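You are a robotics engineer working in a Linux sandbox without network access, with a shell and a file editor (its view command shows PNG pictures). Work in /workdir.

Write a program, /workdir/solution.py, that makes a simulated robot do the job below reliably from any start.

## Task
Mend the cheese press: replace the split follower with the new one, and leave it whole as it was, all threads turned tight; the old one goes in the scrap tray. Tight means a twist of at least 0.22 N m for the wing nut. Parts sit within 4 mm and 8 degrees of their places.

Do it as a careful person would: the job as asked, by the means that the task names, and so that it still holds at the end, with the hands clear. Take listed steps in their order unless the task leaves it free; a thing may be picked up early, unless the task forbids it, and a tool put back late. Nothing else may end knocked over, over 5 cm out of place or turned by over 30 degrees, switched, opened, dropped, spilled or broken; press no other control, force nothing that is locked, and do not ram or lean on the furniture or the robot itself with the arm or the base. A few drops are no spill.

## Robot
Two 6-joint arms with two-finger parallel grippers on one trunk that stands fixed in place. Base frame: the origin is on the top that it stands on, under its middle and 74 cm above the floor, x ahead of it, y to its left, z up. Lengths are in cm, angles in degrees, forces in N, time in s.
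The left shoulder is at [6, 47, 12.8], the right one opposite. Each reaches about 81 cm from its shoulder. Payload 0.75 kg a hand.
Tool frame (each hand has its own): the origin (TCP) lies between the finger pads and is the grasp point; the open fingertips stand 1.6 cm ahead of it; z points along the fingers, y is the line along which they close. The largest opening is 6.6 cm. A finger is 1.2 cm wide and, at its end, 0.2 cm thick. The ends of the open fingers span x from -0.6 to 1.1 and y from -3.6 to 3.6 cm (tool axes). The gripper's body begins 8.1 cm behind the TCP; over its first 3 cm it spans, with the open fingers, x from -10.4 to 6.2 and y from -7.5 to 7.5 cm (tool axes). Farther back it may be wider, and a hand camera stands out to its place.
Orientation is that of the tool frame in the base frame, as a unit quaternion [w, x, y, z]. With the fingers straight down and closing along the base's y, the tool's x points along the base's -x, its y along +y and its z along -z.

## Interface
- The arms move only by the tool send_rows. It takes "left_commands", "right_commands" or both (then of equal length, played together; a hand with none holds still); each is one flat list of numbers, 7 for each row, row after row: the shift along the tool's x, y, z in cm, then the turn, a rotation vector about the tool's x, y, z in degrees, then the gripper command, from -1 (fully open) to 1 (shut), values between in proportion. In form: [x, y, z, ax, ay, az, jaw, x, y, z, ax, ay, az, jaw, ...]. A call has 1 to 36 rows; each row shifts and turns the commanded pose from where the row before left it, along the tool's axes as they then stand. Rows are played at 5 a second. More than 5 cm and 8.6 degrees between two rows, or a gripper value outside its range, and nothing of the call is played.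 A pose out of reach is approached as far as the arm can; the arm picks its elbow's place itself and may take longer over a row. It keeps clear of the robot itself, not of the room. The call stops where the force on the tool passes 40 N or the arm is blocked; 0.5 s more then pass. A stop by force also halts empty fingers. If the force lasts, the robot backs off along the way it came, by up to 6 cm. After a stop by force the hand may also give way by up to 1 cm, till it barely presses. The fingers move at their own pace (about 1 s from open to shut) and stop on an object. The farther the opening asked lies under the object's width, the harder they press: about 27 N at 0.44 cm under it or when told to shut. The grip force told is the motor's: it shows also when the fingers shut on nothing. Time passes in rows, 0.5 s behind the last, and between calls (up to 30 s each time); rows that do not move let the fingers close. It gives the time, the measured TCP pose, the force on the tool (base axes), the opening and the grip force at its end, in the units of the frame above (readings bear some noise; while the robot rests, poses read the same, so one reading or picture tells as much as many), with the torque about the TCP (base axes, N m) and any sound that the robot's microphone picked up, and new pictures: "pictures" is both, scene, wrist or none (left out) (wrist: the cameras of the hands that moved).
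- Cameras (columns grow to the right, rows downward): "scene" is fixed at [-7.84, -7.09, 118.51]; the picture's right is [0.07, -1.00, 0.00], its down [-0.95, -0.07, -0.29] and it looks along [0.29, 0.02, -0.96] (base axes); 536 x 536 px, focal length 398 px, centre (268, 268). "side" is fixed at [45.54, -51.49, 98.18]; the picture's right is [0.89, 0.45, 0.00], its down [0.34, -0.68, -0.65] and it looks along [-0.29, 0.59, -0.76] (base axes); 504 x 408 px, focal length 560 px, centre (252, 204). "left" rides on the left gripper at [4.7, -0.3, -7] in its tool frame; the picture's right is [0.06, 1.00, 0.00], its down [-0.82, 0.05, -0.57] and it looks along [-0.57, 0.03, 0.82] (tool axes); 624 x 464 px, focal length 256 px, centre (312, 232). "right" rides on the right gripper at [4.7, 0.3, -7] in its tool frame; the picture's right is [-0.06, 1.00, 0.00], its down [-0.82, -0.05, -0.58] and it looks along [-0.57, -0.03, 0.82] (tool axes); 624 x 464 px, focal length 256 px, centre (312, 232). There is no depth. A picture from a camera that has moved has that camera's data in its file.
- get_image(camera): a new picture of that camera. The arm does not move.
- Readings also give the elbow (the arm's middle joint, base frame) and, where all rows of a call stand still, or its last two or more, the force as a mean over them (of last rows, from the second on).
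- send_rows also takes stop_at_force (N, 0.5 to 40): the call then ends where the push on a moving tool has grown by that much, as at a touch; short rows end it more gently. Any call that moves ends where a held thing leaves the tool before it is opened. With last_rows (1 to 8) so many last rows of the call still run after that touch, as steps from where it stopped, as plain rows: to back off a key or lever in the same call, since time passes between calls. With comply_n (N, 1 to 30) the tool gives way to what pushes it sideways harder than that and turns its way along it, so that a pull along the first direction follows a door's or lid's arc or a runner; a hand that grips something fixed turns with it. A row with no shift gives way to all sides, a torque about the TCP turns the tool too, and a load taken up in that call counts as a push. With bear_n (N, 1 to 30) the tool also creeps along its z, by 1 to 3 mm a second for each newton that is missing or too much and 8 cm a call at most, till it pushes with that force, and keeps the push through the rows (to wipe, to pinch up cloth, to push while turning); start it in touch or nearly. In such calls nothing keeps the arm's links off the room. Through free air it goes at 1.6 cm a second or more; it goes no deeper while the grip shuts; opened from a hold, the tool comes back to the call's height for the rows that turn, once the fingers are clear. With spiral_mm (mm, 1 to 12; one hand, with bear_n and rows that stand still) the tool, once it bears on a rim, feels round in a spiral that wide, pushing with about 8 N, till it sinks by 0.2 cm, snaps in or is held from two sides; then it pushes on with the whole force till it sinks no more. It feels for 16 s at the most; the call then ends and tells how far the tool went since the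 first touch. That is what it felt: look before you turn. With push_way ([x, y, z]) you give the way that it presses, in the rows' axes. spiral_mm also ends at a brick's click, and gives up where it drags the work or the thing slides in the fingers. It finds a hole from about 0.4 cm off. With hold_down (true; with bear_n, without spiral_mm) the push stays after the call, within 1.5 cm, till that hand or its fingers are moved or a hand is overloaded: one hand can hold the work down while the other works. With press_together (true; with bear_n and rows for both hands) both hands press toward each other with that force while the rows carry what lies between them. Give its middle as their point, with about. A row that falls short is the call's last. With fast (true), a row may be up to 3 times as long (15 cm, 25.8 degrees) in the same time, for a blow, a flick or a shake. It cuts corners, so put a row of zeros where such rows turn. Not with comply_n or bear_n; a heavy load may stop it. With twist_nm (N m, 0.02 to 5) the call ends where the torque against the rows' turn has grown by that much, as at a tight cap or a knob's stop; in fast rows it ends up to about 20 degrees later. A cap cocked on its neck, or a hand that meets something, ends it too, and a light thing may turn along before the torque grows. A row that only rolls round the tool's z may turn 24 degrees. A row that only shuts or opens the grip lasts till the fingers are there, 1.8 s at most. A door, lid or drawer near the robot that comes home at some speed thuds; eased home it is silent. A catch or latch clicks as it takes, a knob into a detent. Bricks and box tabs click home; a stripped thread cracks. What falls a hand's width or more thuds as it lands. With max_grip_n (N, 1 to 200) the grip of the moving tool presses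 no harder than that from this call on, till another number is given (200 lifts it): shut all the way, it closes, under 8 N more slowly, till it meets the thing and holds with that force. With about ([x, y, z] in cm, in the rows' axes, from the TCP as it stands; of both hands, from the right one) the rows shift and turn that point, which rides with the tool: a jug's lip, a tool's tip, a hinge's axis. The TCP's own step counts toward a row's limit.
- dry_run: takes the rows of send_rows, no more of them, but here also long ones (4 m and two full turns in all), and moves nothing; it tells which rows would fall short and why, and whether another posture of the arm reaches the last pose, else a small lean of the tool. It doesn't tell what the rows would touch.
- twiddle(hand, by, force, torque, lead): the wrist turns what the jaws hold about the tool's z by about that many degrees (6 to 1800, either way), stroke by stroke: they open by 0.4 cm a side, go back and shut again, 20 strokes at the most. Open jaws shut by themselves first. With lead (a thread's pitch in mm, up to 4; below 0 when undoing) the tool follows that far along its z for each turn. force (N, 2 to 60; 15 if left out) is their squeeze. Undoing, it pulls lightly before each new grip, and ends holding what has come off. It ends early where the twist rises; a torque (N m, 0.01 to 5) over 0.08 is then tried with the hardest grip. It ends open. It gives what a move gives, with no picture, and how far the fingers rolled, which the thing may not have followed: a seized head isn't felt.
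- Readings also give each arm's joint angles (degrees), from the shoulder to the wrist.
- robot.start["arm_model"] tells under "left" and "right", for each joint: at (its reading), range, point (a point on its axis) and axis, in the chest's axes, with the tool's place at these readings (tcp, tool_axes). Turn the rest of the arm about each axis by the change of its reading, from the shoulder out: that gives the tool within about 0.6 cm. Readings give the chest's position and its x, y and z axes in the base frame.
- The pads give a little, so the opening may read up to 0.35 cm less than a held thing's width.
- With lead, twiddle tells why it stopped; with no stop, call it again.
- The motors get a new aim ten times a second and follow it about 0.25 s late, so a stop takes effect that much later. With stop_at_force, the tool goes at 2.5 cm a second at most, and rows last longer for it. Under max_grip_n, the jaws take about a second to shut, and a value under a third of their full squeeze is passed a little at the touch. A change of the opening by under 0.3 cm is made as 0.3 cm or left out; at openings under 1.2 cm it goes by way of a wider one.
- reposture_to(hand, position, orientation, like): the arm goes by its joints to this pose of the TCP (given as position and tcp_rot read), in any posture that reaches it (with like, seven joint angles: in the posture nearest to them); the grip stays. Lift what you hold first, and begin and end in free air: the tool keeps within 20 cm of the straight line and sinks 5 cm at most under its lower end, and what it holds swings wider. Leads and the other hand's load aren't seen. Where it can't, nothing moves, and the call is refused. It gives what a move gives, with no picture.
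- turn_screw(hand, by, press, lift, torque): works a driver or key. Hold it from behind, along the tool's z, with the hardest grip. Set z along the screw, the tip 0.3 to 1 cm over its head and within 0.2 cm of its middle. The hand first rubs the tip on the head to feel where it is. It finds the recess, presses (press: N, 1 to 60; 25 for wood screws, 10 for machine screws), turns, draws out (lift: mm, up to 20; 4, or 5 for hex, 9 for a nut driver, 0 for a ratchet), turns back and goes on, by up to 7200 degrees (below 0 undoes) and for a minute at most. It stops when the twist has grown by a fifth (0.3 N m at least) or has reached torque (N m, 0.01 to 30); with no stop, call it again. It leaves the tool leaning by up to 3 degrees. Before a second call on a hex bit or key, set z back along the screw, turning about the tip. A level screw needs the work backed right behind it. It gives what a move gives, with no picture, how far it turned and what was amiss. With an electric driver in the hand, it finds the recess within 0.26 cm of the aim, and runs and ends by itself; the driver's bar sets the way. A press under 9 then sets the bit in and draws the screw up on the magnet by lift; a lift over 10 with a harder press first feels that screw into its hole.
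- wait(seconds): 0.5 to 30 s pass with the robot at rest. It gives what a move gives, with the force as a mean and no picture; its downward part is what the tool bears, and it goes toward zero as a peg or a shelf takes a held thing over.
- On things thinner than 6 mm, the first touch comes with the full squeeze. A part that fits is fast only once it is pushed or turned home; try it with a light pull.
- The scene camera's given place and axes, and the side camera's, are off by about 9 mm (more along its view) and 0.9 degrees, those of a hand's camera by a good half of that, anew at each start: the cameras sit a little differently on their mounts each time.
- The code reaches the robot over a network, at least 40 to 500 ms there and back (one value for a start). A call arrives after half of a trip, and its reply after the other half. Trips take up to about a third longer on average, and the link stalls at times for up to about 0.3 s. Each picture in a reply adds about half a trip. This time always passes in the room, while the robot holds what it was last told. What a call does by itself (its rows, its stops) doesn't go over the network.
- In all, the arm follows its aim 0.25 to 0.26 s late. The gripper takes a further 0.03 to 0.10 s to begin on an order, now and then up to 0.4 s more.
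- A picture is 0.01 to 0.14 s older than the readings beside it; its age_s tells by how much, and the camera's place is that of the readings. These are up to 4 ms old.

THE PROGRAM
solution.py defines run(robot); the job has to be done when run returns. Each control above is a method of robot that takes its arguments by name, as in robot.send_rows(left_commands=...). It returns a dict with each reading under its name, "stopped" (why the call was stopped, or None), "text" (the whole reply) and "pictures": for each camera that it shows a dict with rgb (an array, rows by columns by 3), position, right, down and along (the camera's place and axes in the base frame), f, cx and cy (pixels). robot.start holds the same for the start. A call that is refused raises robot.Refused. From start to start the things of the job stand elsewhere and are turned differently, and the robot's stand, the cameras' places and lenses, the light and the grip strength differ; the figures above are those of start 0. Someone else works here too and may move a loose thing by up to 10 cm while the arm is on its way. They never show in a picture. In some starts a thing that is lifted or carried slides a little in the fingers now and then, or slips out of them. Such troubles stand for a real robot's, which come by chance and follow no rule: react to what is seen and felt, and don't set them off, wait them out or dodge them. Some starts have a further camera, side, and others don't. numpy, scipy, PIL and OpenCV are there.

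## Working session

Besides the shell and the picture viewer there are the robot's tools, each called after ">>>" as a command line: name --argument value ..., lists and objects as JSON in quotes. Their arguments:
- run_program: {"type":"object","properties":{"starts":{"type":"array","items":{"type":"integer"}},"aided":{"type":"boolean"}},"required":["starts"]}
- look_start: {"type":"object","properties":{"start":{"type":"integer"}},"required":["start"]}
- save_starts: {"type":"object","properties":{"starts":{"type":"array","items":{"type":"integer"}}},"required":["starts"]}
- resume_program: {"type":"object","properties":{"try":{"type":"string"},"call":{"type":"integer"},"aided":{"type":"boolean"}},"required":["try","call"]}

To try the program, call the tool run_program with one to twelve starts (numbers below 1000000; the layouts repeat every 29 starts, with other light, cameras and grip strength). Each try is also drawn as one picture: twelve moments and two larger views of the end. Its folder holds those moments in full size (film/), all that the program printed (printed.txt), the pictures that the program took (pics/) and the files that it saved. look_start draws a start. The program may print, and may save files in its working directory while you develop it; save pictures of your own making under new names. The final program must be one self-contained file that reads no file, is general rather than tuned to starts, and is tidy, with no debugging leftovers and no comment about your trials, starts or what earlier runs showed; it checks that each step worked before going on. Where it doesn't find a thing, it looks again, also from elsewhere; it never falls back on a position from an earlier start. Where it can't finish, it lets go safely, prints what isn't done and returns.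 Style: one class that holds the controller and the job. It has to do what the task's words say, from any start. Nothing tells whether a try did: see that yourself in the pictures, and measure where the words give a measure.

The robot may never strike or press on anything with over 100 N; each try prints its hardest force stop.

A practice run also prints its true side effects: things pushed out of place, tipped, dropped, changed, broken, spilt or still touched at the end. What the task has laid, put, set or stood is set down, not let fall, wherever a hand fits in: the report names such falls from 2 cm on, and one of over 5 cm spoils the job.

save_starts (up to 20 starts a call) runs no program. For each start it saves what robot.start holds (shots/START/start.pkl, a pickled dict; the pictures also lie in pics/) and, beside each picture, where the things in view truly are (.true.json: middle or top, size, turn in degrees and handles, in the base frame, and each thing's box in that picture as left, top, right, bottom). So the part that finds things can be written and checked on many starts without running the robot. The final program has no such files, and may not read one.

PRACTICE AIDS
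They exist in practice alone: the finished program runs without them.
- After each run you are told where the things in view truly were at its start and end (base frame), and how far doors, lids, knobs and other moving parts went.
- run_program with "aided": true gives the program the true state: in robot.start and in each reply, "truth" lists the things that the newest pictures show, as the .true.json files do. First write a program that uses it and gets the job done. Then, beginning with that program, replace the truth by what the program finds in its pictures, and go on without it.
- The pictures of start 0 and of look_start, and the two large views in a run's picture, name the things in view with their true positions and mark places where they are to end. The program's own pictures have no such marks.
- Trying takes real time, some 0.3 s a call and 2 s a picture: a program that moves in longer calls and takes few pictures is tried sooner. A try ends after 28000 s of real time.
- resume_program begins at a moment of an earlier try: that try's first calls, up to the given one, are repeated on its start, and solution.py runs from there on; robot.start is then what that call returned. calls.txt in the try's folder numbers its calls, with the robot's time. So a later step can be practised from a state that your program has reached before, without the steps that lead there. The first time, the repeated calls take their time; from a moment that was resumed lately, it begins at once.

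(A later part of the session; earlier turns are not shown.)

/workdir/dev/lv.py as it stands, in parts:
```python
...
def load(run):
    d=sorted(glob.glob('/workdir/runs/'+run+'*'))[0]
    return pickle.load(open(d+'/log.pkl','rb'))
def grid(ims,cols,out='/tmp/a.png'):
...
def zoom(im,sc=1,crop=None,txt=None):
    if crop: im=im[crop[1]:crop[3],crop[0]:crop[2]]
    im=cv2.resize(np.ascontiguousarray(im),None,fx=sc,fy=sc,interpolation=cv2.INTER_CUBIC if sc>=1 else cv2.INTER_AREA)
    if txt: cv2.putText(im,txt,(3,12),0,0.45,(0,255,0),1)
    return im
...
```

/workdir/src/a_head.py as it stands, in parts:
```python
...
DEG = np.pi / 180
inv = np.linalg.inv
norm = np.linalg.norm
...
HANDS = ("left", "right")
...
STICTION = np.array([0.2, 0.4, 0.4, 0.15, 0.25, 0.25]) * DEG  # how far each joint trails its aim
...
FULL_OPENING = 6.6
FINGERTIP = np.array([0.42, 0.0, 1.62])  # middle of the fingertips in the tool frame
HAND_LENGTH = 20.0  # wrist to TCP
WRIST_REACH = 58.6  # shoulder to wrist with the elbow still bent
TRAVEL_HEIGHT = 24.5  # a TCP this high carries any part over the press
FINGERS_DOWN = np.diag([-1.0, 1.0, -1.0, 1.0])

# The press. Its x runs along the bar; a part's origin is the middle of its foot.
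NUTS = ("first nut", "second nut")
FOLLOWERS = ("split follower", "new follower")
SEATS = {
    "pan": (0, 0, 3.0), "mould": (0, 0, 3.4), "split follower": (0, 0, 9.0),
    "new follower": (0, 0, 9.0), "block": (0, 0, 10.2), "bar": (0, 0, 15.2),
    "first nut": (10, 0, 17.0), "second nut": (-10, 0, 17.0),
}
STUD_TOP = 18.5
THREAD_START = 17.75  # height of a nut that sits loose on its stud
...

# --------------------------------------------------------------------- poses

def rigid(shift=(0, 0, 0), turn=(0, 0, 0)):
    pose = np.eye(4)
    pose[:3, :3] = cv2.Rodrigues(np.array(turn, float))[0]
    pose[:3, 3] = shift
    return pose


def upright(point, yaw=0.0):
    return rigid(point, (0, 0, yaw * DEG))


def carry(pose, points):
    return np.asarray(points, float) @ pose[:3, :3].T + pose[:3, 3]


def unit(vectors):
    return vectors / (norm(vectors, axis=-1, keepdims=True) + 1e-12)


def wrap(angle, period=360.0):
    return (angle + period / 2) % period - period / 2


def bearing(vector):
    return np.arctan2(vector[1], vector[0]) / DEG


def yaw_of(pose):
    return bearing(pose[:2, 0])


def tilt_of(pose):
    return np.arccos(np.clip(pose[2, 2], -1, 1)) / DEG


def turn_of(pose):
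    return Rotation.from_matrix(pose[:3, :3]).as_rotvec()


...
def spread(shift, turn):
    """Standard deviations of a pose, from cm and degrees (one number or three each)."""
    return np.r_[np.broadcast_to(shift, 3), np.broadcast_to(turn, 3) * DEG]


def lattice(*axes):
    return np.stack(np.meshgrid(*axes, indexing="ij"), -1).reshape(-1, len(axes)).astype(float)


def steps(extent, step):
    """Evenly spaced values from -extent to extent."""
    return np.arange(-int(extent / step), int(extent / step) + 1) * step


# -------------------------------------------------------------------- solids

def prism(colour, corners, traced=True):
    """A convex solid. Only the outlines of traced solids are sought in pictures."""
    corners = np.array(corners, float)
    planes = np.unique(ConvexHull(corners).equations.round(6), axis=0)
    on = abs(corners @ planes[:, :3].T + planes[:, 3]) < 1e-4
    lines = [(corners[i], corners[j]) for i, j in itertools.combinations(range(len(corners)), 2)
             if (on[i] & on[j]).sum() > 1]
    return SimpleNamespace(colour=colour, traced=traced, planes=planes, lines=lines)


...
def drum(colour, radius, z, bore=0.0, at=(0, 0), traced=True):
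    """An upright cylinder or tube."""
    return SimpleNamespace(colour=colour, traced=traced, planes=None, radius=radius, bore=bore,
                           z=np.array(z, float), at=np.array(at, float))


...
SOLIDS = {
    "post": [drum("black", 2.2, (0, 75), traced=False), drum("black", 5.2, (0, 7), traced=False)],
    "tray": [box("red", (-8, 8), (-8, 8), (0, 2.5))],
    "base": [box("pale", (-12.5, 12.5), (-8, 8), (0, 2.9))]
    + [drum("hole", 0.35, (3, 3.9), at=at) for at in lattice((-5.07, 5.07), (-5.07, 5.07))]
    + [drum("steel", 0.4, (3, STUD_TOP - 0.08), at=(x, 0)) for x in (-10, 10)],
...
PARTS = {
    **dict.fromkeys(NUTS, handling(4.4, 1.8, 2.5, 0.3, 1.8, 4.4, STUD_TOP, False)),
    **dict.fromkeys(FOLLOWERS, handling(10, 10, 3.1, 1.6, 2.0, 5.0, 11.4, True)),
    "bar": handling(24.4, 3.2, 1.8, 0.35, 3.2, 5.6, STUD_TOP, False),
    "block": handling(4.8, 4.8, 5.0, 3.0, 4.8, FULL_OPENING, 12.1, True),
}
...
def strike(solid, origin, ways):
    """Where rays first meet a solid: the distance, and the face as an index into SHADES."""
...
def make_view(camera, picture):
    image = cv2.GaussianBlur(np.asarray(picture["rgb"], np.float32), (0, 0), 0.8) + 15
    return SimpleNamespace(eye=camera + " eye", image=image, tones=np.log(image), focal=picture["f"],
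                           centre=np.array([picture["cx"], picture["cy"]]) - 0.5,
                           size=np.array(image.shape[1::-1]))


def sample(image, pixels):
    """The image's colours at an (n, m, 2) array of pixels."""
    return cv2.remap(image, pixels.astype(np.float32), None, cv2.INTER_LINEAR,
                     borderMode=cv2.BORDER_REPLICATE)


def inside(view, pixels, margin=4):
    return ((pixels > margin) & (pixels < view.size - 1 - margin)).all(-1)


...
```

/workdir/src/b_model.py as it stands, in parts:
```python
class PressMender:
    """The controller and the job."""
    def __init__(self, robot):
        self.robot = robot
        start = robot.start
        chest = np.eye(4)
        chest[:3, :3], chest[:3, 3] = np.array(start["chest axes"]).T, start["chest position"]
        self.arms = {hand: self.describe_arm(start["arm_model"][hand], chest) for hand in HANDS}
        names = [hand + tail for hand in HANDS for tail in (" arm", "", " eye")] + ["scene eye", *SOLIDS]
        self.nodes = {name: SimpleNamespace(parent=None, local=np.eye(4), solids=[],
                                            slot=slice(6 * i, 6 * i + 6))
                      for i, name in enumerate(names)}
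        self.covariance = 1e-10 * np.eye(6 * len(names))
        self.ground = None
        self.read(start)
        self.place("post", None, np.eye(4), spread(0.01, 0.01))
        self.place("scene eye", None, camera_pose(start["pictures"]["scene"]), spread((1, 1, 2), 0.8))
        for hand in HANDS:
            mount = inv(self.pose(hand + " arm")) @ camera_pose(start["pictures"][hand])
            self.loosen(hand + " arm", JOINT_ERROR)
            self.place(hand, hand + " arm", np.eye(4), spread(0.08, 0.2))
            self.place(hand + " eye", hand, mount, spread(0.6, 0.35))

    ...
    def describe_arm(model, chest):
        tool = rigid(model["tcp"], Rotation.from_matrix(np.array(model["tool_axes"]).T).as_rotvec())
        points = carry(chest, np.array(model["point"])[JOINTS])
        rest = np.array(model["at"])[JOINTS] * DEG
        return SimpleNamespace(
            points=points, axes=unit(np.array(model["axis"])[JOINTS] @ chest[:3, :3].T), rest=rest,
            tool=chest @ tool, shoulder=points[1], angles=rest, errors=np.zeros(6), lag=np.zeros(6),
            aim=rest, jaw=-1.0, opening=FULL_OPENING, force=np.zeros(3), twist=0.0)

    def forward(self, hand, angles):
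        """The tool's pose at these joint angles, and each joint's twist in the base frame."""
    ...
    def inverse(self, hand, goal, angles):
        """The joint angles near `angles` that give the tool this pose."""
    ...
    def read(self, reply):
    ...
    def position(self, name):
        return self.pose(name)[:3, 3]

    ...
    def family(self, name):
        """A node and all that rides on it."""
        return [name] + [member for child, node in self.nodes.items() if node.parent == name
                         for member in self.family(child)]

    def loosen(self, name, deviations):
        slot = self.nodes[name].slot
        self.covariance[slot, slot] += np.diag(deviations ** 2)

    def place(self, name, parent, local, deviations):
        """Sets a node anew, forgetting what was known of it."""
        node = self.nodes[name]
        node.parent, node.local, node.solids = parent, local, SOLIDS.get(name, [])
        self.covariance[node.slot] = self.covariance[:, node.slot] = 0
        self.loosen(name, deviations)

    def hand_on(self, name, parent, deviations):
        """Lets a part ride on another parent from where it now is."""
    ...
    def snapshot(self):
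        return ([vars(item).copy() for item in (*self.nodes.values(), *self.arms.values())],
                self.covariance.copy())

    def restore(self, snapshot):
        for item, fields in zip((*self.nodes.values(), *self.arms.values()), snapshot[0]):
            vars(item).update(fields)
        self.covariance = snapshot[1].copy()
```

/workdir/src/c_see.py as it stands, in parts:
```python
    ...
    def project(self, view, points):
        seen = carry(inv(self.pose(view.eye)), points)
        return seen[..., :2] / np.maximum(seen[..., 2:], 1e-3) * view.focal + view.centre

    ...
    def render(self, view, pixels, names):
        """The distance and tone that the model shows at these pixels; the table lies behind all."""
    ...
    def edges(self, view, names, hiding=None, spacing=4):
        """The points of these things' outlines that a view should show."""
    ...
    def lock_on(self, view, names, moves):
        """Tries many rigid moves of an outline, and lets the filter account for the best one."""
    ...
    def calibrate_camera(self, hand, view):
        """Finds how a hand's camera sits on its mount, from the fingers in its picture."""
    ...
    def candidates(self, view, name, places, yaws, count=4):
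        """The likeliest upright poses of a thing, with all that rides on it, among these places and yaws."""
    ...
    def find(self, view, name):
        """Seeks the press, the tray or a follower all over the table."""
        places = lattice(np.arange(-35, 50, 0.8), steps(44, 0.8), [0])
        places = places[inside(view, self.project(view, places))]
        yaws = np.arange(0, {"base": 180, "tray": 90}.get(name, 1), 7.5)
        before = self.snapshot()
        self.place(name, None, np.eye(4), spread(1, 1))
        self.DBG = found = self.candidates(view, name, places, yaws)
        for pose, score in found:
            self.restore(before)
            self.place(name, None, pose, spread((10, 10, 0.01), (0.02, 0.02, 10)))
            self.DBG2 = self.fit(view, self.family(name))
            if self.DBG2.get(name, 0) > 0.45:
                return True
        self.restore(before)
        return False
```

```bash
cd /workdir/src && python3 - <<'EOF'
import re
a=open('a_head.py').read()
a=a.replace('''TRAVEL_HEIGHT = 24.5  # a TCP this high carries any part over the press
FINGERS_DOWN = np.diag([-1.0, 1.0, -1.0, 1.0])
''','''HAND_OUTLINE = np.array([(x, side * y, z) for side in (1, -1) for x, y, z in (
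    (6.2, 2.5, -6), (5, 5.5, -8), (3, 7.5, -5), (-3, 7.5, -5), (-7, 5, -8), (-10.4, 2.5, -8), (-12, 2, -11))])
FINGERS_DOWN = np.diag([-1.0, 1.0, -1.0, 1.0])
REST = np.array([24.0, 0.0, 19.0])  # an idle hand's place, from its shoulder
UNKNOWN_HEIGHT = 27.0  # allowed for whatever else stands on the table
''')
a=a.replace('''# --------------------------------------------------------------------- poses
''','''class Setback(Exception):
    """A step went wrong in a way that another go may put right."""


class Unfinished(Exception):
    """The job can't be completed."""


# --------------------------------------------------------------------- poses
''')
a=a.replace('''# -------------------------------------------------------------------- solids
''','''def raised(pose, height):
    return rigid((0, 0, height)) @ pose


def stance(point, heading, lean=0.0):
    """The tool's pose with the fingertips at a point, its camera looking along `heading`."""
    return upright(point, heading) @ rigid(turn=(0, -lean * DEG, 0)) @ FINGERS_DOWN @ rigid(-FINGERTIP)


def to_polar(shoulder, pose):
    """A tool's pose as radius, azimuth, height, roll and two angles of tilt."""
    offset = pose[:2, 3] - shoulder[:2]
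    local = inv(upright(pose[:3, 3], bearing(offset))) @ pose @ FINGERS_DOWN
    tilt = unit(np.cross((0, 0, 1), local[:3, 2])) * tilt_of(local)
    return np.r_[norm(offset), bearing(offset), pose[2, 3], yaw_of(rigid(turn=-tilt * DEG) @ local), tilt[:2]]


def from_polar(shoulder, polar):
    radius, azimuth, height, roll, *tilt = polar
    return (upright((*shoulder[:2], 0), azimuth) @ rigid((radius, 0, height), np.r_[tilt, 0] * DEG)
            @ upright((0, 0, 0), roll) @ FINGERS_DOWN)


MAP_CORNER, MAP_SHAPE = np.array([-40, -64, 0]), (105, 129, 50)  # the workspace, in cells of 1 cm
MAP_POINTS = MAP_CORNER + lattice(range(MAP_SHAPE[0]), range(MAP_SHAPE[1]), [0])


def look_up(chart, points):
    """A flat or solid map's values at these points."""
    cells = np.moveaxis(points - MAP_CORNER, -1, 0)[:chart.ndim]
    return ndimage.map_coordinates(chart, cells, order=1, mode="nearest")


# -------------------------------------------------------------------- solids
''')
a=a.replace('''    "post": [drum("black", 2.2, (0, 75), traced=False), drum("black", 5.2, (0, 7), traced=False)],
''','''    "stand": [drum("black", radius, (0, height), at=at, traced=False) for radius, height, at in (
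        (2.2, 75, (0, 0)), (5.2, 7, (0, 0)), (10.5, 4, (6, 47)), (10.5, 4, (6, -47)),
        (4.5, 30, (6, 47)), (4.5, 30, (6, -47)))],
''')
open('a_head.py','w').write(a)
b=open('b_model.py').read()
b=b.replace('"post"','"stand"').replace('''            aim=rest, jaw=-1.0,''','''            jaw=-1.0,''').replace('''        self.ground = None
''','''        self.table = self.clutter = np.zeros(MAP_SHAPE[:2], bool)
        self.spots = {}
''')
open('b_model.py','w').write(b+'\n')
c=open('c_see.py').read()
c=c.replace('''        self.DBG = found = self.candidates(view, name, places, yaws)
        for pose, score in found:''','''        for pose, _ in self.candidates(view, name, places, yaws):''').replace('''            self.DBG2 = self.fit(view, self.family(name))
            if self.DBG2.get(name, 0) > 0.45:''','''            if self.fit(view, self.family(name)).get(name, 0) > 0.45:''')
c+='''    def look(self, hand):
        """Takes a picture and brings the model up to date. Returns how well each thing was seen."""
        view = self.picture(hand)
        self.loosen("base", spread((0.1, 0.1, 0.001), (0.001, 0.001, 0.4)))
        return self.fit(view)

    def first_look(self, hand):
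        """A look with an arm whose errors are still unknown."""
        view = self.picture(hand)
        eye = self.pose(view.eye)
        turns = lattice(steps(10, 0.8), steps(10, 0.8), steps(6, 3)) * DEG
        things = [name for name in SOLIDS if self.nodes[name].solids]
        self.lock_on(view, things, [eye @ rigid(turn=turn) @ inv(eye) for turn in turns])
        return self.fit(view)

'''
open('c_see.py','w').write(c)
EOF
cat > d_map.py <<'EOF'
    # -------------------------------------------------------------- planning

    def chart(self, views):
        """Maps the table top, and what else stands on it, by the wood's colour."""
        shape = MAP_SHAPE[:2]
        table, seen = np.zeros(shape, bool), np.zeros(shape, bool)
        sure = (norm(MAP_POINTS - self.position("base"), axis=1) < 20).reshape(shape)
        for view in views:
            pixels = self.project(view, MAP_POINTS)
            shown = inside(view, pixels) & np.isinf(self.render(view, pixels, self.nodes)[0])
            shown = ndimage.binary_erosion(shown.reshape(shape), iterations=2, border_value=1)
            warmth = sample(view.tones, pixels.reshape(*shape, 2)) @ [1, 0, -1]
            if (shown & sure).sum() > 30:
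                wood = abs(warmth - np.percentile(warmth[shown & sure], 65) - 0.1) < 0.27
                table |= ndimage.binary_opening(shown & wood, np.ones((4, 4)))
                seen |= shown
                sure = table
        hull = cv2.convexHull(cv2.findNonZero(table.astype(np.uint8)))
        top = cv2.fillConvexPoly(np.zeros(shape, np.uint8), hull, 1) > 0
        clutter = ndimage.binary_opening(top & seen & ~table, np.ones((5, 5)))
        self.clutter = clutter | ndimage.binary_closing(clutter, np.ones((9, 9)))
        self.table = top & ~self.clutter

    def heights(self, without):
        """How high things stand over each cell of the table, one of them left out."""
        heights, sky = UNKNOWN_HEIGHT * self.clutter.ravel(), np.array([0, 0, 1e4])
        for name in SOLIDS:
            back = inv(self.pose(name))
            near = np.flatnonzero((norm(carry(back, MAP_POINTS)[:, :2], axis=1) < 16) | (name == "stand"))
            for solid in self.nodes[name].solids if name != without else []:
                for corner in lattice((-0.25, 0.25), (-0.25, 0.25), [0]):
                    ways = unit(MAP_POINTS[near] + corner - sky)
                    distance = strike(solid, carry(back, sky), ways @ back[:3, :3].T)[0]
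                    heights[near] = np.maximum(heights[near], sky[2] + distance * ways[:, 2])
        return heights.reshape(MAP_SHAPE[:2])

    def room(self, without):
        """The distance from each cell of the workspace to the nearest obstacle."""
        heights = self.heights(without)
        heights[:, [0, -1]] = np.inf
        return ndimage.distance_transform_edt(np.arange(MAP_SHAPE[2]) > heights[..., None] + 0.5)

    def footprint(self, name):
        """Points on the rim of a part's foot, and its middle."""
        part = PARTS[name]
        points = lattice(np.linspace(-0.5, 0.5, 9), (-0.5, 0, 0.5), [0])
        return (unit(points) / 2 if part.round else points) * (part.length, part.breadth, 0)

    def strain(self, hand, points, heading, lean, room, rise):
        """How awkward it is to work with the fingertips at each of these points, and `rise` above."""
        pose, shoulder = stance((0, 0, 0), heading, lean), self.arms[hand].shoulder
        offsets = (points - shoulder)[:, :2]
        reach = norm(points + carry(pose, (0, 0, -HAND_LENGTH)) + (0, 0, rise) - shoulder, axis=1)
        roll = abs(wrap(heading - bearing(offsets.T)))
        gap = look_up(room, points[:, None] + carry(pose, HAND_OUTLINE)).min(1)
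        cramp = np.maximum(27 - norm(offsets, axis=1), 0) * (points[:, 2] < 8)
        cost = (np.maximum(reach - 52, 0) ** 2 / 12 + np.maximum(4.5 - gap, 0) ** 2 + cramp ** 2 / 8
                + (roll / 100) ** 4 + (lean / 10) ** 2 / 2)
        return np.where((reach < WRIST_REACH) & (roll < (40 if lean else 160)) & (gap > 1) & (cramp < 7), cost, np.inf)

    def route(self, name, goal):
        """Chooses the hand, the grasp and the pose with which a part best goes to its goal:
        the "press", the "tray", the "table", or a "relay" spot that both hands reach."""
        part, pose, room = PARTS[name], self.pose(name), self.room(name)
        tips, circle = np.array([0, 0, part.tips]), np.arange(-180, 180, 15.0)
        parent, fixed = {"press": "base", "tray": "tray"}.get(goal), goal == "press" and name == "bar"
        if parent:
            points = carry(self.pose(parent), [SEATS[name] if goal == "press" else (0, 0, TRAY_FLOOR)])
            crowding = np.zeros((len(circle), 1))
        else:
            points, crowding = self.free_spots(name, circle)
        grips = circle if part.round else np.array([0.0, 180.0])
        headings = yaw_of(self.pose("base")) + grips if fixed else circle

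        def strains(hand, feet, headings, lean):
            rise = part.entry + 1.5 - feet[0, 2] if feet[0, 2] > 6 else 6
            return np.array([self.strain(hand, feet + tips, heading, lean, room, rise) for heading in headings])

        if not len(points):
            return None
        leans = (0, 7, 14, 21) if name in FOLLOWERS else (0,)
        puts = {(hand, lean): strains(hand, points, headings, lean) for hand in HANDS for lean in leans}
        best = SimpleNamespace(cost=np.inf)
        for (hand, lean), put in puts.items():
            take = strains(hand, pose[None, :3, 3], yaw_of(pose) + grips, lean)
            cost = put + take if fixed else put + take.min() + crowding
            if goal == "relay":
                cost = cost + np.min([other.min(0) for key, other in puts.items() if key[0] != hand], 0)
            i, j = np.unravel_index(cost.argmin(), cost.shape)
            if cost[i, j] < best.cost:
                grip = grips[i if fixed else take.argmin()]
                best = SimpleNamespace(cost=cost[i, j], hand=hand, grasp=stance(tips, grip, lean), parent=parent,
                                       local=inv(self.pose(parent)) @ upright(points[j], headings[i] - grip))
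        if np.isinf(best.cost):
            return None
        if not parent:
            self.spots[name] = best.local
        return best

    def free_spots(self, name, yaws):
        """Points on the table, and how crowded the part would lie there at each of these yaws."""
        free = self.table & (self.heights(name) < 0.3)
        for other, pose in self.spots.items():
            if other != name:
                extent = np.array([PARTS[other].length, PARTS[other].breadth]) / 2
                free &= (abs(carry(inv(pose), MAP_POINTS)[:, :2]) > extent).any(1).reshape(free.shape)
        margins = ndimage.distance_transform_edt(free)
        points = MAP_POINTS[(margins.ravel() > 3) & (MAP_POINTS.sum(1) % 2 == 0)]
        margin = np.array([look_up(margins, points[:, None] + carry(upright((0, 0, 0), yaw), self.footprint(name))).min(1)
                           for yaw in yaws])
        cost = np.maximum(5.5 - margin, 0) ** 2 / 2 + norm(points - self.position("base"), axis=1) / 20
        return points, np.where(margin > 1.5, cost, np.inf)

    def nearest_hand(self, name):
        return min(HANDS, key=lambda hand: norm(self.position(name) - self.arms[hand].shoulder))

EOF
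cat > e_move.py <<'EOF'
    # ---------------------------------------------------------------- moving

    def held(self, hand):
        return next((name for name in PARTS if self.nodes[name].parent == hand), None)

    def send(self, hand, moves, **options):
        """Plays rows of shift and turn with the present grip. Returns why they were stopped, or None."""
        arm, stopped = self.arms[hand], None
        rows = [[*move, arm.jaw] for move in moves]
        while rows and not stopped:
            commands, rows = np.ravel(rows[:36]).tolist(), rows[36:]
            stopped = self.read(self.robot.send_rows(**{hand + "_commands": commands}, **options))["stopped"]
        if stopped:
            arm.lag = np.zeros(6)
        name = self.held(hand)
        if name and arm.opening < PARTS[name].width - 0.9:
            self.hand_on(name, None, spread(1, 10))
            raise Setback(f"the {name} slipped out of the fingers")
        return stopped

    def grip(self, hand, opening):
        arm = self.arms[hand]
        jaw = 1 - 2 * opening / FULL_OPENING
        if jaw != arm.jaw:
            arm.jaw = jaw
            self.send(hand, np.zeros((2, 6)))

    def roll(self, hand, angle, pace=22.5, **options):
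        """Turns the hand about its fingers, counter-clockwise from above."""
        count = int(abs(angle) / pace) + 1
        return self.send(hand, [(0, 0, 0, 0, 0, -angle / count)] * count, **options)

    def follow(self, hand, poses, **options):
        """Leads the tool through these poses, aiming ahead of each joint by what friction holds it back."""
        arm, moves = self.arms[hand], []
        angles = arm.angles
        command = self.forward(hand, angles + arm.lag)[0]
        for pose in poses:
            goal = self.inverse(hand, pose @ inv(self.nodes[hand].local), angles + arm.errors) - arm.errors
            arm.lag = np.clip(arm.lag + 6 * (goal - angles), -STICTION, STICTION)
            step = inv(command) @ self.forward(hand, goal + arm.lag)[0]
            moves.append(np.r_[step[:3, 3], turn_of(step) / DEG])
            angles, command = goal, command @ step
        return self.send(hand, moves, **options)

    def path(self, hand, corners, pace):
        """Poses `pace` apart through these polar corners, each no higher than the arm reaches there."""
        shoulder, poses = self.arms[hand].shoulder, []
        for a, b in zip(corners, corners[1:]):
            radius, azimuth, height, roll, *tilt = b - a
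            length = norm([radius, azimuth * DEG * max(a[0], b[0]), height])
            swing = abs(azimuth) * np.sin(max(norm(a[4:]), norm(b[4:])) * DEG)
            count = int(max(length / pace, (norm([azimuth + roll, *tilt]) + swing) / 7)) + 1
            poses += [from_polar(shoulder, self.within_reach(hand, polar)) for polar in np.linspace(a, b, count + 1)[1:]]
        return poses

    def within_reach(self, hand, polar):
        shoulder = self.arms[hand].shoulder
        wrist = carry(from_polar(shoulder, polar), (0, 0, -HAND_LENGTH)) - shoulder
        highest = np.sqrt(max((WRIST_REACH + 0.3) ** 2 - wrist[:2] @ wrist[:2], 100))
        return polar - [0, 0, max(wrist[2] - highest, 0), 0, 0, 0]

    def move(self, hand, goal, pace=2.5, **options):
        shoulder = self.arms[hand].shoulder
        corners = [to_polar(shoulder, self.pose(hand)), to_polar(shoulder, goal)]
        return self.follow(hand, self.path(hand, corners, pace), **options)

    def rise(self, hand, height, pace=2.5, **options):
        return self.move(hand, raised(self.pose(hand), height), pace, **options)

    def settle(self, hand, goal, tolerance, lever=5.0):
        """Moves in free air until the tool, and a point `lever` from it, are within `tolerance` of the goal."""
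        for _ in range(5):
            gap = inv(goal) @ self.pose(hand)
            if norm(carry(gap, FINGERTIP) - FINGERTIP) < tolerance and lever * norm(turn_of(gap)) < tolerance:
                break
            if self.move(hand, goal, 1.5):
                raise Setback(f"the {hand} hand met something")

    def travel(self, hand, goal):
        """Goes up, across and down, by the shortest way that keeps hand and load clear."""
        shoulder, name = self.arms[hand].shoulder, self.held(hand)
        room, pace = self.room(name), 2.5 if name else 3.2
        points = np.vstack([HAND_OUTLINE, FINGERTIP + lattice([0], (-3.5, 0, 3.5), [0])])
        if name:
            points = np.vstack([points, carry(self.nodes[name].local, self.footprint(name))])
        start, end = to_polar(shoulder, self.pose(hand)), to_polar(shoulder, goal)
        ways = []
        for height, radius in itertools.product(np.arange(max(start[2], end[2]), 38, 3), (np.inf, 42, 30)):
            a, b = (np.r_[polar[:2], height, polar[3:]] for polar in (start, end))
            drawn_in = [np.r_[radius, polar[1:]] for polar in (a, b) if polar[0] > radius]
            corners = [self.within_reach(hand, polar) for polar in (a, *drawn_in, b)]
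            poses = self.path(hand, corners, pace)
            gaps = look_up(room, np.array([carry(pose, points) for pose in poses])).min(1)
            ways.append(((np.maximum(4 - gaps, 0) ** 3).sum() + (len(poses) + height) / 10, corners))
        corners = min(ways, key=lambda way: way[0])[1] if ways else []
        stopped = self.follow(hand, self.path(hand, [start, *corners, self.within_reach(hand, end)], pace))
        if stopped or norm((self.pose(hand) - goal)[:2, 3]) > 2.5:
            raise Setback(f"the {hand} hand was held up on its way")

    def rest(self, hand):
        goal = rigid(self.arms[hand].shoulder + REST) @ FINGERS_DOWN
        if norm((self.pose(hand) - goal)[:3, 3]) > 4:
            self.travel(hand, goal)

    def reach(self, hand, goal):
        """Travels once the other hand is out of the way."""
        self.rest(HANDS[hand == "left"])
        self.travel(hand, goal)

EOF
cat > f_job.py <<'EOF'
    # --------------------------------------------------------------- the job

    def survey(self):
        for hand in HANDS:
            self.grip(hand, FULL_OPENING)
            self.rest(hand)
            if not self.calibrate_camera(hand, self.picture(hand)):
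                raise Unfinished("camera")
        for name, seat in SEATS.items():
            if name != "new follower":
                self.place(name, "base", rigid(seat), spread((0.06, 0.06, 0.02), (0.05, 0.05, 5 if name in NUTS else 0.3)))
        view = self.picture("scene")
        for name in ("base", "tray", "new follower"):
            if not self.find(view, name):
                raise Unfinished(name)
        for hand in sorted(HANDS, key=lambda hand: hand != self.nearest_hand("base")):
            point = self.position("base" if hand == self.nearest_hand("base") else "tray")
            shoulder = self.arms[hand].shoulder
            radius, azimuth = norm((point - shoulder)[:2]), bearing(point - shoulder)
            self.reach(hand, from_polar(shoulder, (max(radius - 4, 22), azimuth, 29, 0, 0, 0)))
            self.first_look(hand)
            self.roll(hand, 50 * np.sign(-azimuth))
            self.look(hand)
            self.rest(hand)
        self.chart(self.picture(camera) for camera in ("scene", *HANDS))

    def mend(self):
        self.survey()


def run(robot):
    PressMender(robot).mend()
EOF
sed -i 's/^STUD_TOP = 18.5/STUD_TOP = 18.5\nTRAY_FLOOR = 0.4/' a_head.py
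cd ../dev && cat > harness.py <<'EOF'


# ======================= dev harness
import pickle, time, traceback, inspect
np.set_printoptions(precision=2, suppress=True, linewidth=220)
class Rec:
    def __init__(s, robot):
        s.r = robot; s.start = robot.start; s.Refused = robot.Refused; s.calls = []; s.truth = robot.start.get('truth'); s.clock = 0; s.snaps = []
    def __getattr__(s, name):
        def call(**kw):
            o = getattr(s.r, name)(**kw)
            slim = {k: v for k, v in o.items() if k != 'pictures'}
            slim['pictures'] = {c: {k: v for k, v in p.items() if k != 'rgb'} for c, p in (o.get('pictures') or {}).items()}
            s.calls.append((name, kw, slim, where()))
            if o.get('truth'): s.truth = o['truth']
            s.clock = o.get('clock', s.clock)
            if name == 'send_rows':
                h = 'left' if 'left_commands' in kw else 'right'
                snd = [l for l in o['text'].split('\n') if 'sound' in l or 'heard' in l]
                print(len(s.calls), 't%.0f' % s.clock, where(), h[0], len(kw[h + '_commands']) // 7, np.array(o[h + '_position']), 'F', np.array(o[h + '_wrist_force']), 'Tz', o[h + '_ft_torque'][2], 'w', o[h + '_gripper_width'], ('STOP ' + o['stopped'][:110]) if o['stopped'] else '', *snd)
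            return o
        return call
def where():
    f = inspect.currentframe(); out = []
    while f:
        n = f.f_code.co_name
        if n == 'mend': break
        if n not in ('where', 'call', 'send', 'follow', 'wrapped', 'picture', '<genexpr>', '<lambda>'): out.append(n)
        f = f.f_back
    return '/'.join(out[::-1][-4:])
TRUE = {'base': ('press base', 9.25), 'new follower': ('new follower', 1.55), 'split follower': ('split follower', 1.55), 'block': ('pusher block', 2.5), 'bar': ('press bar', 0.9), 'first nut': ('wing nut', 1.22), 'second nut': ('wing nut', 1.22), 'mould': ('cheese mould', 4), 'tray': ('scrap', .4)}
def versus(J, truth, names):
    out = ''
    for n in names:
        if n in TRUE and truth:
            c = carry(J.pose(n), (0, 0, TRUE[n][1])); ts = [t for t in truth if t['name'] == TRUE[n][0]]
            if ts:
                t = min(ts, key=lambda t: norm(t.get('centre', t.get('top')) - c))
                out += ' | %s %s' % (n, c - t.get('centre', t.get('top')))
                if n in ('base', 'bar') + NUTS: out += ' y%.1f' % wrap(yaw_of(J.pose(n)) - t['yaw'], 180)
                if t.get('tilt') or tilt_of(J.pose(n)) > 1: out += ' tilt %.1f/%s' % (tilt_of(J.pose(n)), t.get('tilt'))
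    return out
def run(robot):
    R = Rec(robot); J = PressMender(R); t0 = time.time()
    pic, fit, settle = J.picture, J.fit, J.settle
    def picture(camera):
        v = pic(camera); R.snaps.append((len(R.calls), camera, where(), J.snapshot(), J.table, J.clutter, dict(J.spots))); return v
    def wrapped(view, names=None):
        o = fit(view, names)
        print('  FIT', len(R.calls), where(), {k[:6]: round(float(v), 2) for k, v in sorted(o.items())}, versus(J, R.truth, sorted(o))); return o
    J.picture, J.fit = picture, wrapped
    def wrapped(hand, goal, *a, **k):
        o = settle(hand, goal, *a, **k); print('  SETTLED', (J.pose(hand) - goal)[:3, 3], turn_of(inv(goal) @ J.pose(hand)) / DEG); return o
    J.settle = wrapped
    for E in (Setback, Unfinished):
        E.__init__ = lambda s, *a: print('!!!!', type(s).__name__, len(R.calls), *a)
    try: J.mend()
    except Exception: print('!!!! CRASH', traceback.format_exc())
    finally:
        R.snaps.append((len(R.calls), None, 'end', J.snapshot(), J.table, J.clutter, dict(J.spots)))
        st = dict(robot.start); st['pictures'] = {c: {k: v for k, v in p.items() if k != 'rgb'} for c, p in st['pictures'].items()}
        pickle.dump((st, R.calls, R.snaps), open('log.pkl', 'wb'))
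        print('END clock', R.clock, 'real %.0f' % (time.time() - t0), 'cpu %.0f' % time.process_time(), 'pictures', len(R.snaps)); print(' ' * 3000)
EOF
cat > build.sh <<'EOF'
#!/bin/bash
cd /workdir
cat src/[a-z]_*.py > solution.py
[ "$1" = final ] || cat dev/harness.py >> solution.py
python3 -c "import solution" && rm -rf __pycache__
EOF
cat > rp.py <<'EOF'
"""Offline access to logged runs."""
import glob,pickle,sys,time,json
from lv import grid,zoom
exec(''.join(open(f).read() for f in sorted(glob.glob('/workdir/src/[a-z]_*.py'))))
exec(open('/workdir/dev/harness.py').read())
class Run:
    def __init__(s,name):
        s.dir=sorted(glob.glob('/workdir/runs/'+name))[0];s.name=s.dir.split('/')[-1]
        s.start,s.calls,s.snaps=pickle.load(open(s.dir+'/log.pkl','rb'))
    def rgb(s,n,c): return cv2.imread(f'{s.dir}/pics/{n:03d}_{c}.png')[...,::-1].copy()
    def view(s,n):
        (c,p),=s.calls[n-1][2]['pictures'].items();return make_view(c,dict(p,rgb=s.rgb(n,c)))
    def truth(s,n): return s.calls[n-1][2].get('truth')
    def at(s,n=None):
        sn=s.snaps[-1] if n is None else [x for x in s.snaps if x[0]==n][0]
        J=PressMender(SimpleNamespace(start=s.start));J.restore(sn[3]);J.table,J.clutter,J.spots=sn[4:7];J.spots=dict(J.spots)
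        for k in SOLIDS:
            if J.nodes[k].solids: J.nodes[k].solids=SOLIDS[k]
        return J,(s.view(sn[0]) if sn[1] else None)
def runs(pat): return [Run(d.split('/')[-1]) for d in sorted(glob.glob('/workdir/runs/'+pat),key=lambda d:(d.split('/')[-1][:3],int(d.split('start')[-1]))) if glob.glob(d+'/log.pkl')]
def draw(J,v,sc=1,crop=None,txt=None,names=None):
    im=zoom((v.image-15).clip(0,255).astype(np.uint8),sc,crop,txt);o=np.array(crop[:2]) if crop else 0
    for p in (J.edges(v,names or list(J.nodes)).pixel-o+.5)*sc-.5: cv2.circle(im,tuple((p*16).round().astype(int)),12,(0,255,255),-1,cv2.LINE_AA,4)
    return im
EOF
chmod +x build.sh && ./build.sh
```

```text
(no output)
```

>>> run_program --starts '[0,2,4,5,9,10,13,17,19,22,23,26]' --aided true

```text
start 0: the program ran to its end; ended at 26 s after 17 calls; force stops 0; side effects: none; picture: runs/007_start0/film.png
truly, at the start (base frame, cm): press base middle [10.6, 21.1, 9.3], turned 28.0 degrees; whey pan middle [10.6, 21.1, 3.8], turned 28.0 degrees; cheese mould middle [10.6, 21.1, 7.4], turned 28.0 degrees; new follower middle [25.0, -5.3, 1.6], turned -116.0 degrees; pusher block middle [10.6, 21.1, 12.7], turned 28.0 degrees; press bar middle [10.6, 21.1, 16.1], turned 28.0 degrees; wing nut middle [1.8, 16.3, 18.2], turned 28.0 degrees; wing nut middle [19.4, 25.8, 18.2], turned 28.0 degrees; split follower middle [10.6, 21.1, 10.5], turned 28.0 degrees; scrap top [4.0, -18.0, 0.4], turned 90.0 degrees
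truly, at the end (base frame, cm): press base middle [10.6, 21.1, 9.3], turned 28.0 degrees; whey pan middle [10.6, 21.1, 3.8], turned 28.0 degrees; cheese mould middle [10.6, 21.1, 7.4], turned 28.0 degrees; new follower middle [25.0, -5.3, 1.6], turned -116.0 degrees; pusher block middle [10.6, 21.1, 12.7], turned 28.0 degrees; press bar middle [10.6, 21.1, 16.1], turned 28.0 degrees; wing nut middle [1.8, 16.3, 18.2], turned 28.0 degrees; wing nut middle [19.4, 25.8, 18.2], turned 28.0 degrees; split follower middle [10.6, 21.1, 10.5], turned 28.0 degrees; scrap top [4.0, -18.0, 0.4], turned 90.0 degrees

start 2: the program ran to its end; ended at 37 s after 18 calls; force stops 0; side effects: none; picture: runs/007_start2/film.png
truly, at the start (base frame, cm): press base middle [19.0, 5.5, 9.3], turned 103.0 degrees; whey pan middle [19.0, 5.5, 3.8], turned 103.0 degrees; cheese mould middle [19.0, 5.5, 7.4], turned 103.0 degrees; new follower middle [31.2, -20.5, 1.6], turned 18.0 degrees; pusher block middle [19.0, 5.5, 12.7], turned 103.0 degrees; press bar middle [19.0, 5.5, 16.1], turned 103.0 degrees; wing nut middle [21.2, -4.2, 18.2], turned 103.0 degrees; wing nut middle [16.7, 15.2, 18.2], turned 103.0 degrees; split follower middle [19.0, 5.5, 10.5], turned 103.0 degrees; scrap top [9.0, -23.0, 0.4], turned 90.0 degrees; scrap tray middle [9.0, -23.0, 1.3], turned 90.0 degrees
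truly, at the end (base frame, cm): press base middle [19.0, 5.5, 9.3], turned 103.0 degrees; whey pan middle [19.0, 5.5, 3.8], turned 103.0 degrees; cheese mould middle [19.0, 5.5, 7.4], turned 103.0 degrees; new follower middle [31.2, -20.5, 1.6], turned 18.0 degrees; pusher block middle [19.0, 5.5, 12.7], turned 103.0 degrees; press bar middle [19.0, 5.5, 16.1], turned 103.0 degrees; wing nut middle [21.2, -4.2, 18.2], turned 103.0 degrees; wing nut middle [16.7, 15.2, 18.2], turned 103.0 degrees; split follower middle [19.0, 5.5, 10.5], turned 103.0 degrees; scrap top [9.0, -23.0, 0.4], turned 90.0 degrees; scrap tray middle [9.0, -23.0, 1.3], turned 90.0 degrees

start 4: the program ran to its end; ended at 35 s after 18 calls; force stops 0; side effects: none; picture: runs/007_start4/film.png
truly, at the start (base frame, cm): press base middle [17.8, -5.9, 9.3], turned -88.0 degrees; whey pan middle [17.8, -5.9, 3.8], turned -88.0 degrees; cheese mould middle [17.8, -5.9, 7.4], turned -88.0 degrees; new follower middle [4.4, 28.4, 1.6], turned 64.0 degrees; pusher block middle [17.8, -5.9, 12.7], turned -88.0 degrees; press bar middle [17.8, -5.9, 16.1], turned -88.0 degrees; wing nut middle [17.5, 4.1, 18.2], turned -88.0 degrees; wing nut middle [18.1, -15.9, 18.2], turned -88.0 degrees; split follower middle [17.8, -5.9, 10.5], turned -88.0 degrees; scrap top [21.0, 23.0, 0.4], turned -90.0 degrees; leaflet middle [45.7, 3.3, 13.3], turned -94.0 degrees; scrap tray middle [21.0, 23.0, 1.3], turned -90.0 degrees
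truly, at the end (base frame, cm): press base middle [17.8, -5.9, 9.3], turned -88.0 degrees; whey pan middle [17.8, -5.9, 3.8], turned -88.0 degrees; cheese mould middle [17.8, -5.9, 7.4], turned -88.0 degrees; new follower middle [4.4, 28.4, 1.6], turned 64.0 degrees; pusher block middle [17.8, -5.9, 12.7], turned -88.0 degrees; press bar middle [17.8, -5.9, 16.1], turned -88.0 degrees; wing nut middle [17.5, 4.1, 18.2], turned -88.0 degrees; wing nut middle [18.1, -15.9, 18.2], turned -88.0 degrees; split follower middle [17.8, -5.9, 10.5], turned -88.0 degrees; scrap top [21.0, 23.0, 0.4], turned -90.0 degrees; scrap tray middle [21.0, 23.0, 1.3], turned -90.0 degrees

start 5: the program ran to its end; ended at 31 s after 17 calls; force stops 0; side effects: none; picture: runs/007_start5/film.png
truly, at the start (base frame, cm): press base middle [18.2, -12.9, 9.3], turned -108.0 degrees; whey pan middle [18.2, -12.9, 3.8], turned -108.0 degrees; cheese mould middle [18.2, -12.9, 7.4], turned -108.0 degrees; new follower middle [2.8, 29.4, 1.6], turned 27.0 degrees; pusher block middle [18.2, -12.9, 12.7], turned -108.0 degrees; press bar middle [18.2, -12.9, 16.1], turned -108.0 degrees; wing nut middle [21.4, -3.4, 18.2], turned -108.0 degrees; wing nut middle [15.1, -22.4, 18.2], turned -108.0 degrees; split follower middle [18.2, -12.9, 10.5], turned -108.0 degrees; scrap top [21.0, 23.0, 0.4], turned -90.0 degrees; scrap tray middle [21.0, 23.0, 1.3], turned -90.0 degrees; leaflet middle [48.9, 12.5, 13.3], turned -82.0 degrees
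truly, at the end (base frame, cm): press base middle [18.2, -12.9, 9.3], turned -108.0 degrees; whey pan middle [18.2, -12.9, 3.8], turned -108.0 degrees; cheese mould middle [18.2, -12.9, 7.4], turned -108.0 degrees; new follower middle [2.8, 29.4, 1.6], turned 27.0 degrees; pusher block middle [18.2, -12.9, 12.7], turned -108.0 degrees; press bar middle [18.2, -12.9, 16.1], turned -108.0 degrees; wing nut middle [21.4, -3.4, 18.2], turned -108.0 degrees; wing nut middle [15.1, -22.4, 18.2], turned -108.0 degrees; split follower middle [18.2, -12.9, 10.5], turned -108.0 degrees; scrap top [21.0, 23.0, 0.4], turned -90.0 degrees; scrap tray middle [21.0, 23.0, 1.3], turned -90.0 degrees

start 9: the program ran to its end; ended at 30 s after 17 calls; force stops 0; side effects: none; picture: runs/007_start9/film.png
truly, at the start (base frame, cm): press base middle [16.5, 10.5, 9.3], turned 89.0 degrees; whey pan middle [16.5, 10.5, 3.8], turned 89.0 degrees; cheese mould middle [16.5, 10.5, 7.4], turned 89.0 degrees; new follower middle [25.0, -14.1, 1.6], turned 83.0 degrees; pusher block middle [16.5, 10.5, 12.7], turned 89.0 degrees; press bar middle [16.5, 10.5, 16.1], turned 89.0 degrees; wing nut middle [16.4, 0.5, 18.2], turned 89.0 degrees; wing nut middle [16.7, 20.5, 18.2], turned 89.0 degrees; split follower middle [16.5, 10.5, 10.5], turned 89.0 degrees; scrap top [4.0, -18.0, 0.4], turned 90.0 degrees
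truly, at the end (base frame, cm): press base middle [16.5, 10.5, 9.3], turned 89.0 degrees; whey pan middle [16.5, 10.5, 3.8], turned 89.0 degrees; cheese mould middle [16.5, 10.5, 7.4], turned 89.0 degrees; new follower middle [25.0, -14.1, 1.6], turned 83.0 degrees; pusher block middle [16.5, 10.5, 12.7], turned 89.0 degrees; press bar middle [16.5, 10.5, 16.1], turned 89.0 degrees; wing nut middle [16.4, 0.5, 18.2], turned 89.0 degrees; wing nut middle [16.7, 20.5, 18.2], turned 89.0 degrees; split follower middle [16.5, 10.5, 10.5], turned 89.0 degrees; scrap top [4.0, -18.0, 0.4], turned 90.0 degrees

start 10: the program ran to its end; ended at 35 s after 17 calls; force stops 0; side effects: none; picture: runs/007_start10/film.png
truly, at the start (base frame, cm): press base middle [1.3, -20.8, 9.3], turned -98.0 degrees; whey pan middle [1.3, -20.8, 3.8], turned -98.0 degrees; cheese mould middle [1.3, -20.8, 7.4], turned -98.0 degrees; new follower middle [-16.8, 10.6, 1.6], turned 40.0 degrees; pusher block middle [1.3, -20.8, 12.7], turned -98.0 degrees; press bar middle [1.3, -20.8, 16.1], turned -98.0 degrees; wing nut middle [2.6, -10.9, 18.2], turned -98.0 degrees; wing nut middle [0.0, -30.7, 18.2], turned -98.0 degrees; split follower middle [1.3, -20.8, 10.5], turned -98.0 degrees; scrap top [1.0, 23.0, 0.4], turned -90.0 degrees; leaflet middle [24.8, 19.2, 13.3], turned -94.0 degrees
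truly, at the end (base frame, cm): press base middle [1.3, -20.8, 9.3], turned -98.0 degrees; whey pan middle [1.3, -20.8, 3.8], turned -98.0 degrees; cheese mould middle [1.3, -20.8, 7.4], turned -98.0 degrees; new follower middle [-16.8, 10.6, 1.6], turned 40.0 degrees; pusher block middle [1.3, -20.8, 12.7], turned -98.0 degrees; press bar middle [1.3, -20.8, 16.1], turned -98.0 degrees; wing nut middle [2.6, -10.9, 18.2], turned -98.0 degrees; wing nut middle [0.0, -30.7, 18.2], turned -98.0 degrees; split follower middle [1.3, -20.8, 10.5], turned -98.0 degrees; scrap top [1.0, 23.0, 0.4], turned -90.0 degrees; leaflet middle [24.8, 19.2, 13.3], turned -94.0 degrees

start 13: the program ran to its end; ended at 24 s after 16 calls; force stops 0; side effects: none; picture: runs/007_start13/film.png
truly, at the start (base frame, cm): press base middle [10.7, 22.0, 9.3], turned 148.0 degrees; whey pan middle [10.7, 22.0, 3.8], turned 148.0 degrees; cheese mould middle [10.7, 22.0, 7.4], turned 148.0 degrees; new follower middle [16.8, -3.5, 1.6], turned -32.0 degrees; pusher block middle [10.7, 22.0, 12.7], turned 148.0 degrees; press bar middle [10.7, 22.0, 16.1], turned 148.0 degrees; wing nut middle [19.2, 16.6, 18.2], turned 148.0 degrees; wing nut middle [2.2, 27.3, 18.2], turned 148.0 degrees; split follower middle [10.7, 22.0, 10.5], turned 148.0 degrees; scrap top [9.0, -23.0, 0.4], turned 90.0 degrees
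truly, at the end (base frame, cm): press base middle [10.7, 22.0, 9.3], turned 148.0 degrees; whey pan middle [10.7, 22.0, 3.8], turned 148.0 degrees; cheese mould middle [10.7, 22.0, 7.4], turned 148.0 degrees; new follower middle [16.8, -3.5, 1.6], turned -32.0 degrees; pusher block middle [10.7, 22.0, 12.7], turned 148.0 degrees; press bar middle [10.7, 22.0, 16.1], turned 148.0 degrees; wing nut middle [19.2, 16.6, 18.2], turned 148.0 degrees; wing nut middle [2.2, 27.3, 18.2], turned 148.0 degrees; split follower middle [10.7, 22.0, 10.5], turned 148.0 degrees; scrap top [9.0, -23.0, 0.4], turned 90.0 degrees; scrap tray middle [9.0, -23.0, 1.3], turned 90.0 degrees

start 17: the program ran to its end; ended at 39 s after 18 calls; force stops 0; side effects: none; picture: runs/007_start17/film.png
truly, at the start (base frame, cm): press base middle [19.6, 8.3, 9.3], turned 77.0 degrees; whey pan middle [19.6, 8.3, 3.8], turned 77.0 degrees; cheese mould middle [19.6, 8.3, 7.4], turned 77.0 degrees; new follower middle [25.0, -16.5, 1.6], turned 36.0 degrees; pusher block middle [19.6, 8.3, 12.7], turned 77.0 degrees; press bar middle [19.6, 8.3, 16.1], turned 77.0 degrees; wing nut middle [17.3, -1.4, 18.2], turned 77.0 degrees; wing nut middle [21.8, 18.0, 18.2], turned 77.0 degrees; split follower middle [19.6, 8.3, 10.5], turned 77.0 degrees; scrap top [4.0, -18.0, 0.4], turned 90.0 degrees; scrap tray middle [4.0, -18.0, 1.3], turned 90.0 degrees
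truly, at the end (base frame, cm): press base middle [19.6, 8.3, 9.3], turned 77.0 degrees; whey pan middle [19.6, 8.3, 3.8], turned 77.0 degrees; cheese mould middle [19.6, 8.3, 7.4], turned 77.0 degrees; new follower middle [25.0, -16.5, 1.6], turned 36.0 degrees; pusher block middle [19.6, 8.3, 12.7], turned 77.0 degrees; press bar middle [19.6, 8.3, 16.1], turned 77.0 degrees; wing nut middle [17.3, -1.4, 18.2], turned 77.0 degrees; wing nut middle [21.8, 18.0, 18.2], turned 77.0 degrees; split follower middle [19.6, 8.3, 10.5], turned 77.0 degrees; scrap top [4.0, -18.0, 0.4], turned 90.0 degrees

start 19: the program ran to its end; ended at 27 s after 16 calls; force stops 0; side effects: none; picture: runs/007_start19/film.png
truly, at the start (base frame, cm): press base middle [9.9, 21.2, 9.3], turned 127.0 degrees; whey pan middle [9.9, 21.2, 3.8], turned 127.0 degrees; cheese mould middle [9.9, 21.2, 7.4], turned 127.0 degrees; new follower middle [23.7, -4.3, 1.6], turned -56.0 degrees; pusher block middle [9.9, 21.2, 12.7], turned 127.0 degrees; press bar middle [9.9, 21.2, 16.1], turned 127.0 degrees; wing nut middle [15.9, 13.2, 18.2], turned 127.0 degrees; wing nut middle [4.0, 29.2, 18.2], turned 127.0 degrees; split follower middle [9.9, 21.2, 10.5], turned 127.0 degrees; scrap top [4.0, -18.0, 0.4], turned 90.0 degrees
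truly, at the end (base frame, cm): press base middle [9.9, 21.2, 9.3], turned 127.0 degrees; whey pan middle [9.9, 21.2, 3.8], turned 127.0 degrees; cheese mould middle [9.9, 21.2, 7.4], turned 127.0 degrees; new follower middle [23.7, -4.3, 1.6], turned -56.0 degrees; pusher block middle [9.9, 21.2, 12.7], turned 127.0 degrees; press bar middle [9.9, 21.2, 16.1], turned 127.0 degrees; wing nut middle [15.9, 13.2, 18.2], turned 127.0 degrees; wing nut middle [4.0, 29.2, 18.2], turned 127.0 degrees; split follower middle [9.9, 21.2, 10.5], turned 127.0 degrees; scrap top [4.0, -18.0, 0.4], turned 90.0 degrees

start 22: the program ran to its end; ended at 27 s after 16 calls; force stops 0; side effects: none; picture: runs/007_start22/film.png
truly, at the start (base frame, cm): press base middle [10.9, 26.2, 9.3], turned 32.0 degrees; whey pan middle [10.9, 26.2, 3.8], turned 32.0 degrees; cheese mould middle [10.9, 26.2, 7.4], turned 32.0 degrees; new follower middle [20.2, 4.0, 1.6], turned 87.0 degrees; pusher block middle [10.9, 26.2, 12.7], turned 32.0 degrees; press bar middle [10.9, 26.2, 16.1], turned 32.0 degrees; wing nut middle [2.5, 20.8, 18.2], turned 32.0 degrees; wing nut middle [19.4, 31.5, 18.2], turned 32.0 degrees; split follower middle [10.9, 26.2, 10.5], turned 32.0 degrees; scrap top [4.0, -18.0, 0.4], turned 90.0 degrees
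truly, at the end (base frame, cm): press base middle [10.9, 26.2, 9.3], turned 32.0 degrees; whey pan middle [10.9, 26.2, 3.8], turned 32.0 degrees; cheese mould middle [10.9, 26.2, 7.4], turned 32.0 degrees; new follower middle [20.2, 4.0, 1.6], turned 87.0 degrees; pusher block middle [10.9, 26.2, 12.7], turned 32.0 degrees; press bar middle [10.9, 26.2, 16.1], turned 32.0 degrees; wing nut middle [2.5, 20.8, 18.2], turned 32.0 degrees; wing nut middle [19.4, 31.5, 18.2], turned 32.0 degrees; split follower middle [10.9, 26.2, 10.5], turned 32.0 degrees; scrap top [4.0, -18.0, 0.4], turned 90.0 degrees

start 23: the program ran to its end; ended at 28 s after 17 calls; force stops 0; side effects: none; picture: runs/007_start23/film.png
truly, at the start (base frame, cm): press base middle [6.3, 21.6, 9.3], turned 60.0 degrees; whey pan middle [6.3, 21.6, 3.8], turned 60.0 degrees; cheese mould middle [6.3, 21.6, 7.4], turned 60.0 degrees; new follower middle [17.1, -1.8, 1.6], turned 155.0 degrees; pusher block middle [6.3, 21.6, 12.7], turned 60.0 degrees; press bar middle [6.3, 21.6, 16.1], turned 60.0 degrees; wing nut middle [1.3, 13.0, 18.2], turned 60.0 degrees; wing nut middle [11.4, 30.3, 18.2], turned 60.0 degrees; split follower middle [6.3, 21.6, 10.5], turned 60.0 degrees; scrap top [4.0, -18.0, 0.4], turned 90.0 degrees
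truly, at the end (base frame, cm): press base middle [6.3, 21.6, 9.3], turned 60.0 degrees; whey pan middle [6.3, 21.6, 3.8], turned 60.0 degrees; cheese mould middle [6.3, 21.6, 7.4], turned 60.0 degrees; new follower middle [17.1, -1.8, 1.6], turned 155.0 degrees; pusher block middle [6.3, 21.6, 12.7], turned 60.0 degrees; press bar middle [6.3, 21.6, 16.1], turned 60.0 degrees; wing nut middle [1.3, 13.0, 18.2], turned 60.0 degrees; wing nut middle [11.4, 30.3, 18.2], turned 60.0 degrees; split follower middle [6.3, 21.6, 10.5], turned 60.0 degrees; scrap top [4.0, -18.0, 0.4], turned 90.0 degrees

start 26: the program ran to its end; ended at 31 s after 18 calls; force stops 0; side effects: none; picture: runs/007_start26/film.png
truly, at the start (base frame, cm): press base middle [19.3, -5.4, 9.3], turned -111.0 degrees; whey pan middle [19.3, -5.4, 3.8], turned -111.0 degrees; cheese mould middle [19.3, -5.4, 7.4], turned -111.0 degrees; new follower middle [2.4, 19.4, 1.6], turned 58.0 degrees; pusher block middle [19.3, -5.4, 12.7], turned -111.0 degrees; press bar middle [19.3, -5.4, 16.1], turned -111.0 degrees; wing nut middle [22.8, 4.0, 18.2], turned -111.0 degrees; wing nut middle [15.7, -14.7, 18.2], turned -111.0 degrees; split follower middle [19.3, -5.4, 10.5], turned -111.0 degrees; scrap top [21.0, 23.0, 0.4], turned -90.0 degrees; leaflet middle [49.0, 10.1, 13.3], turned -85.0 degrees; scrap tray middle [21.0, 23.0, 1.3], turned -90.0 degrees
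truly, at the end (base frame, cm): press base middle [19.3, -5.4, 9.3], turned -111.0 degrees; whey pan middle [19.3, -5.4, 3.8], turned -111.0 degrees; cheese mould middle [19.3, -5.4, 7.4], turned -111.0 degrees; new follower middle [2.4, 19.4, 1.6], turned 58.0 degrees; pusher block middle [19.3, -5.4, 12.7], turned -111.0 degrees; press bar middle [19.3, -5.4, 16.1], turned -111.0 degrees; wing nut middle [22.8, 4.0, 18.2], turned -111.0 degrees; wing nut middle [15.7, -14.7, 18.2], turned -111.0 degrees; split follower middle [19.3, -5.4, 10.5], turned -111.0 degrees; scrap top [21.0, 23.0, 0.4], turned -90.0 degrees; scrap tray middle [21.0, 23.0, 1.3], turned -90.0 degrees
```

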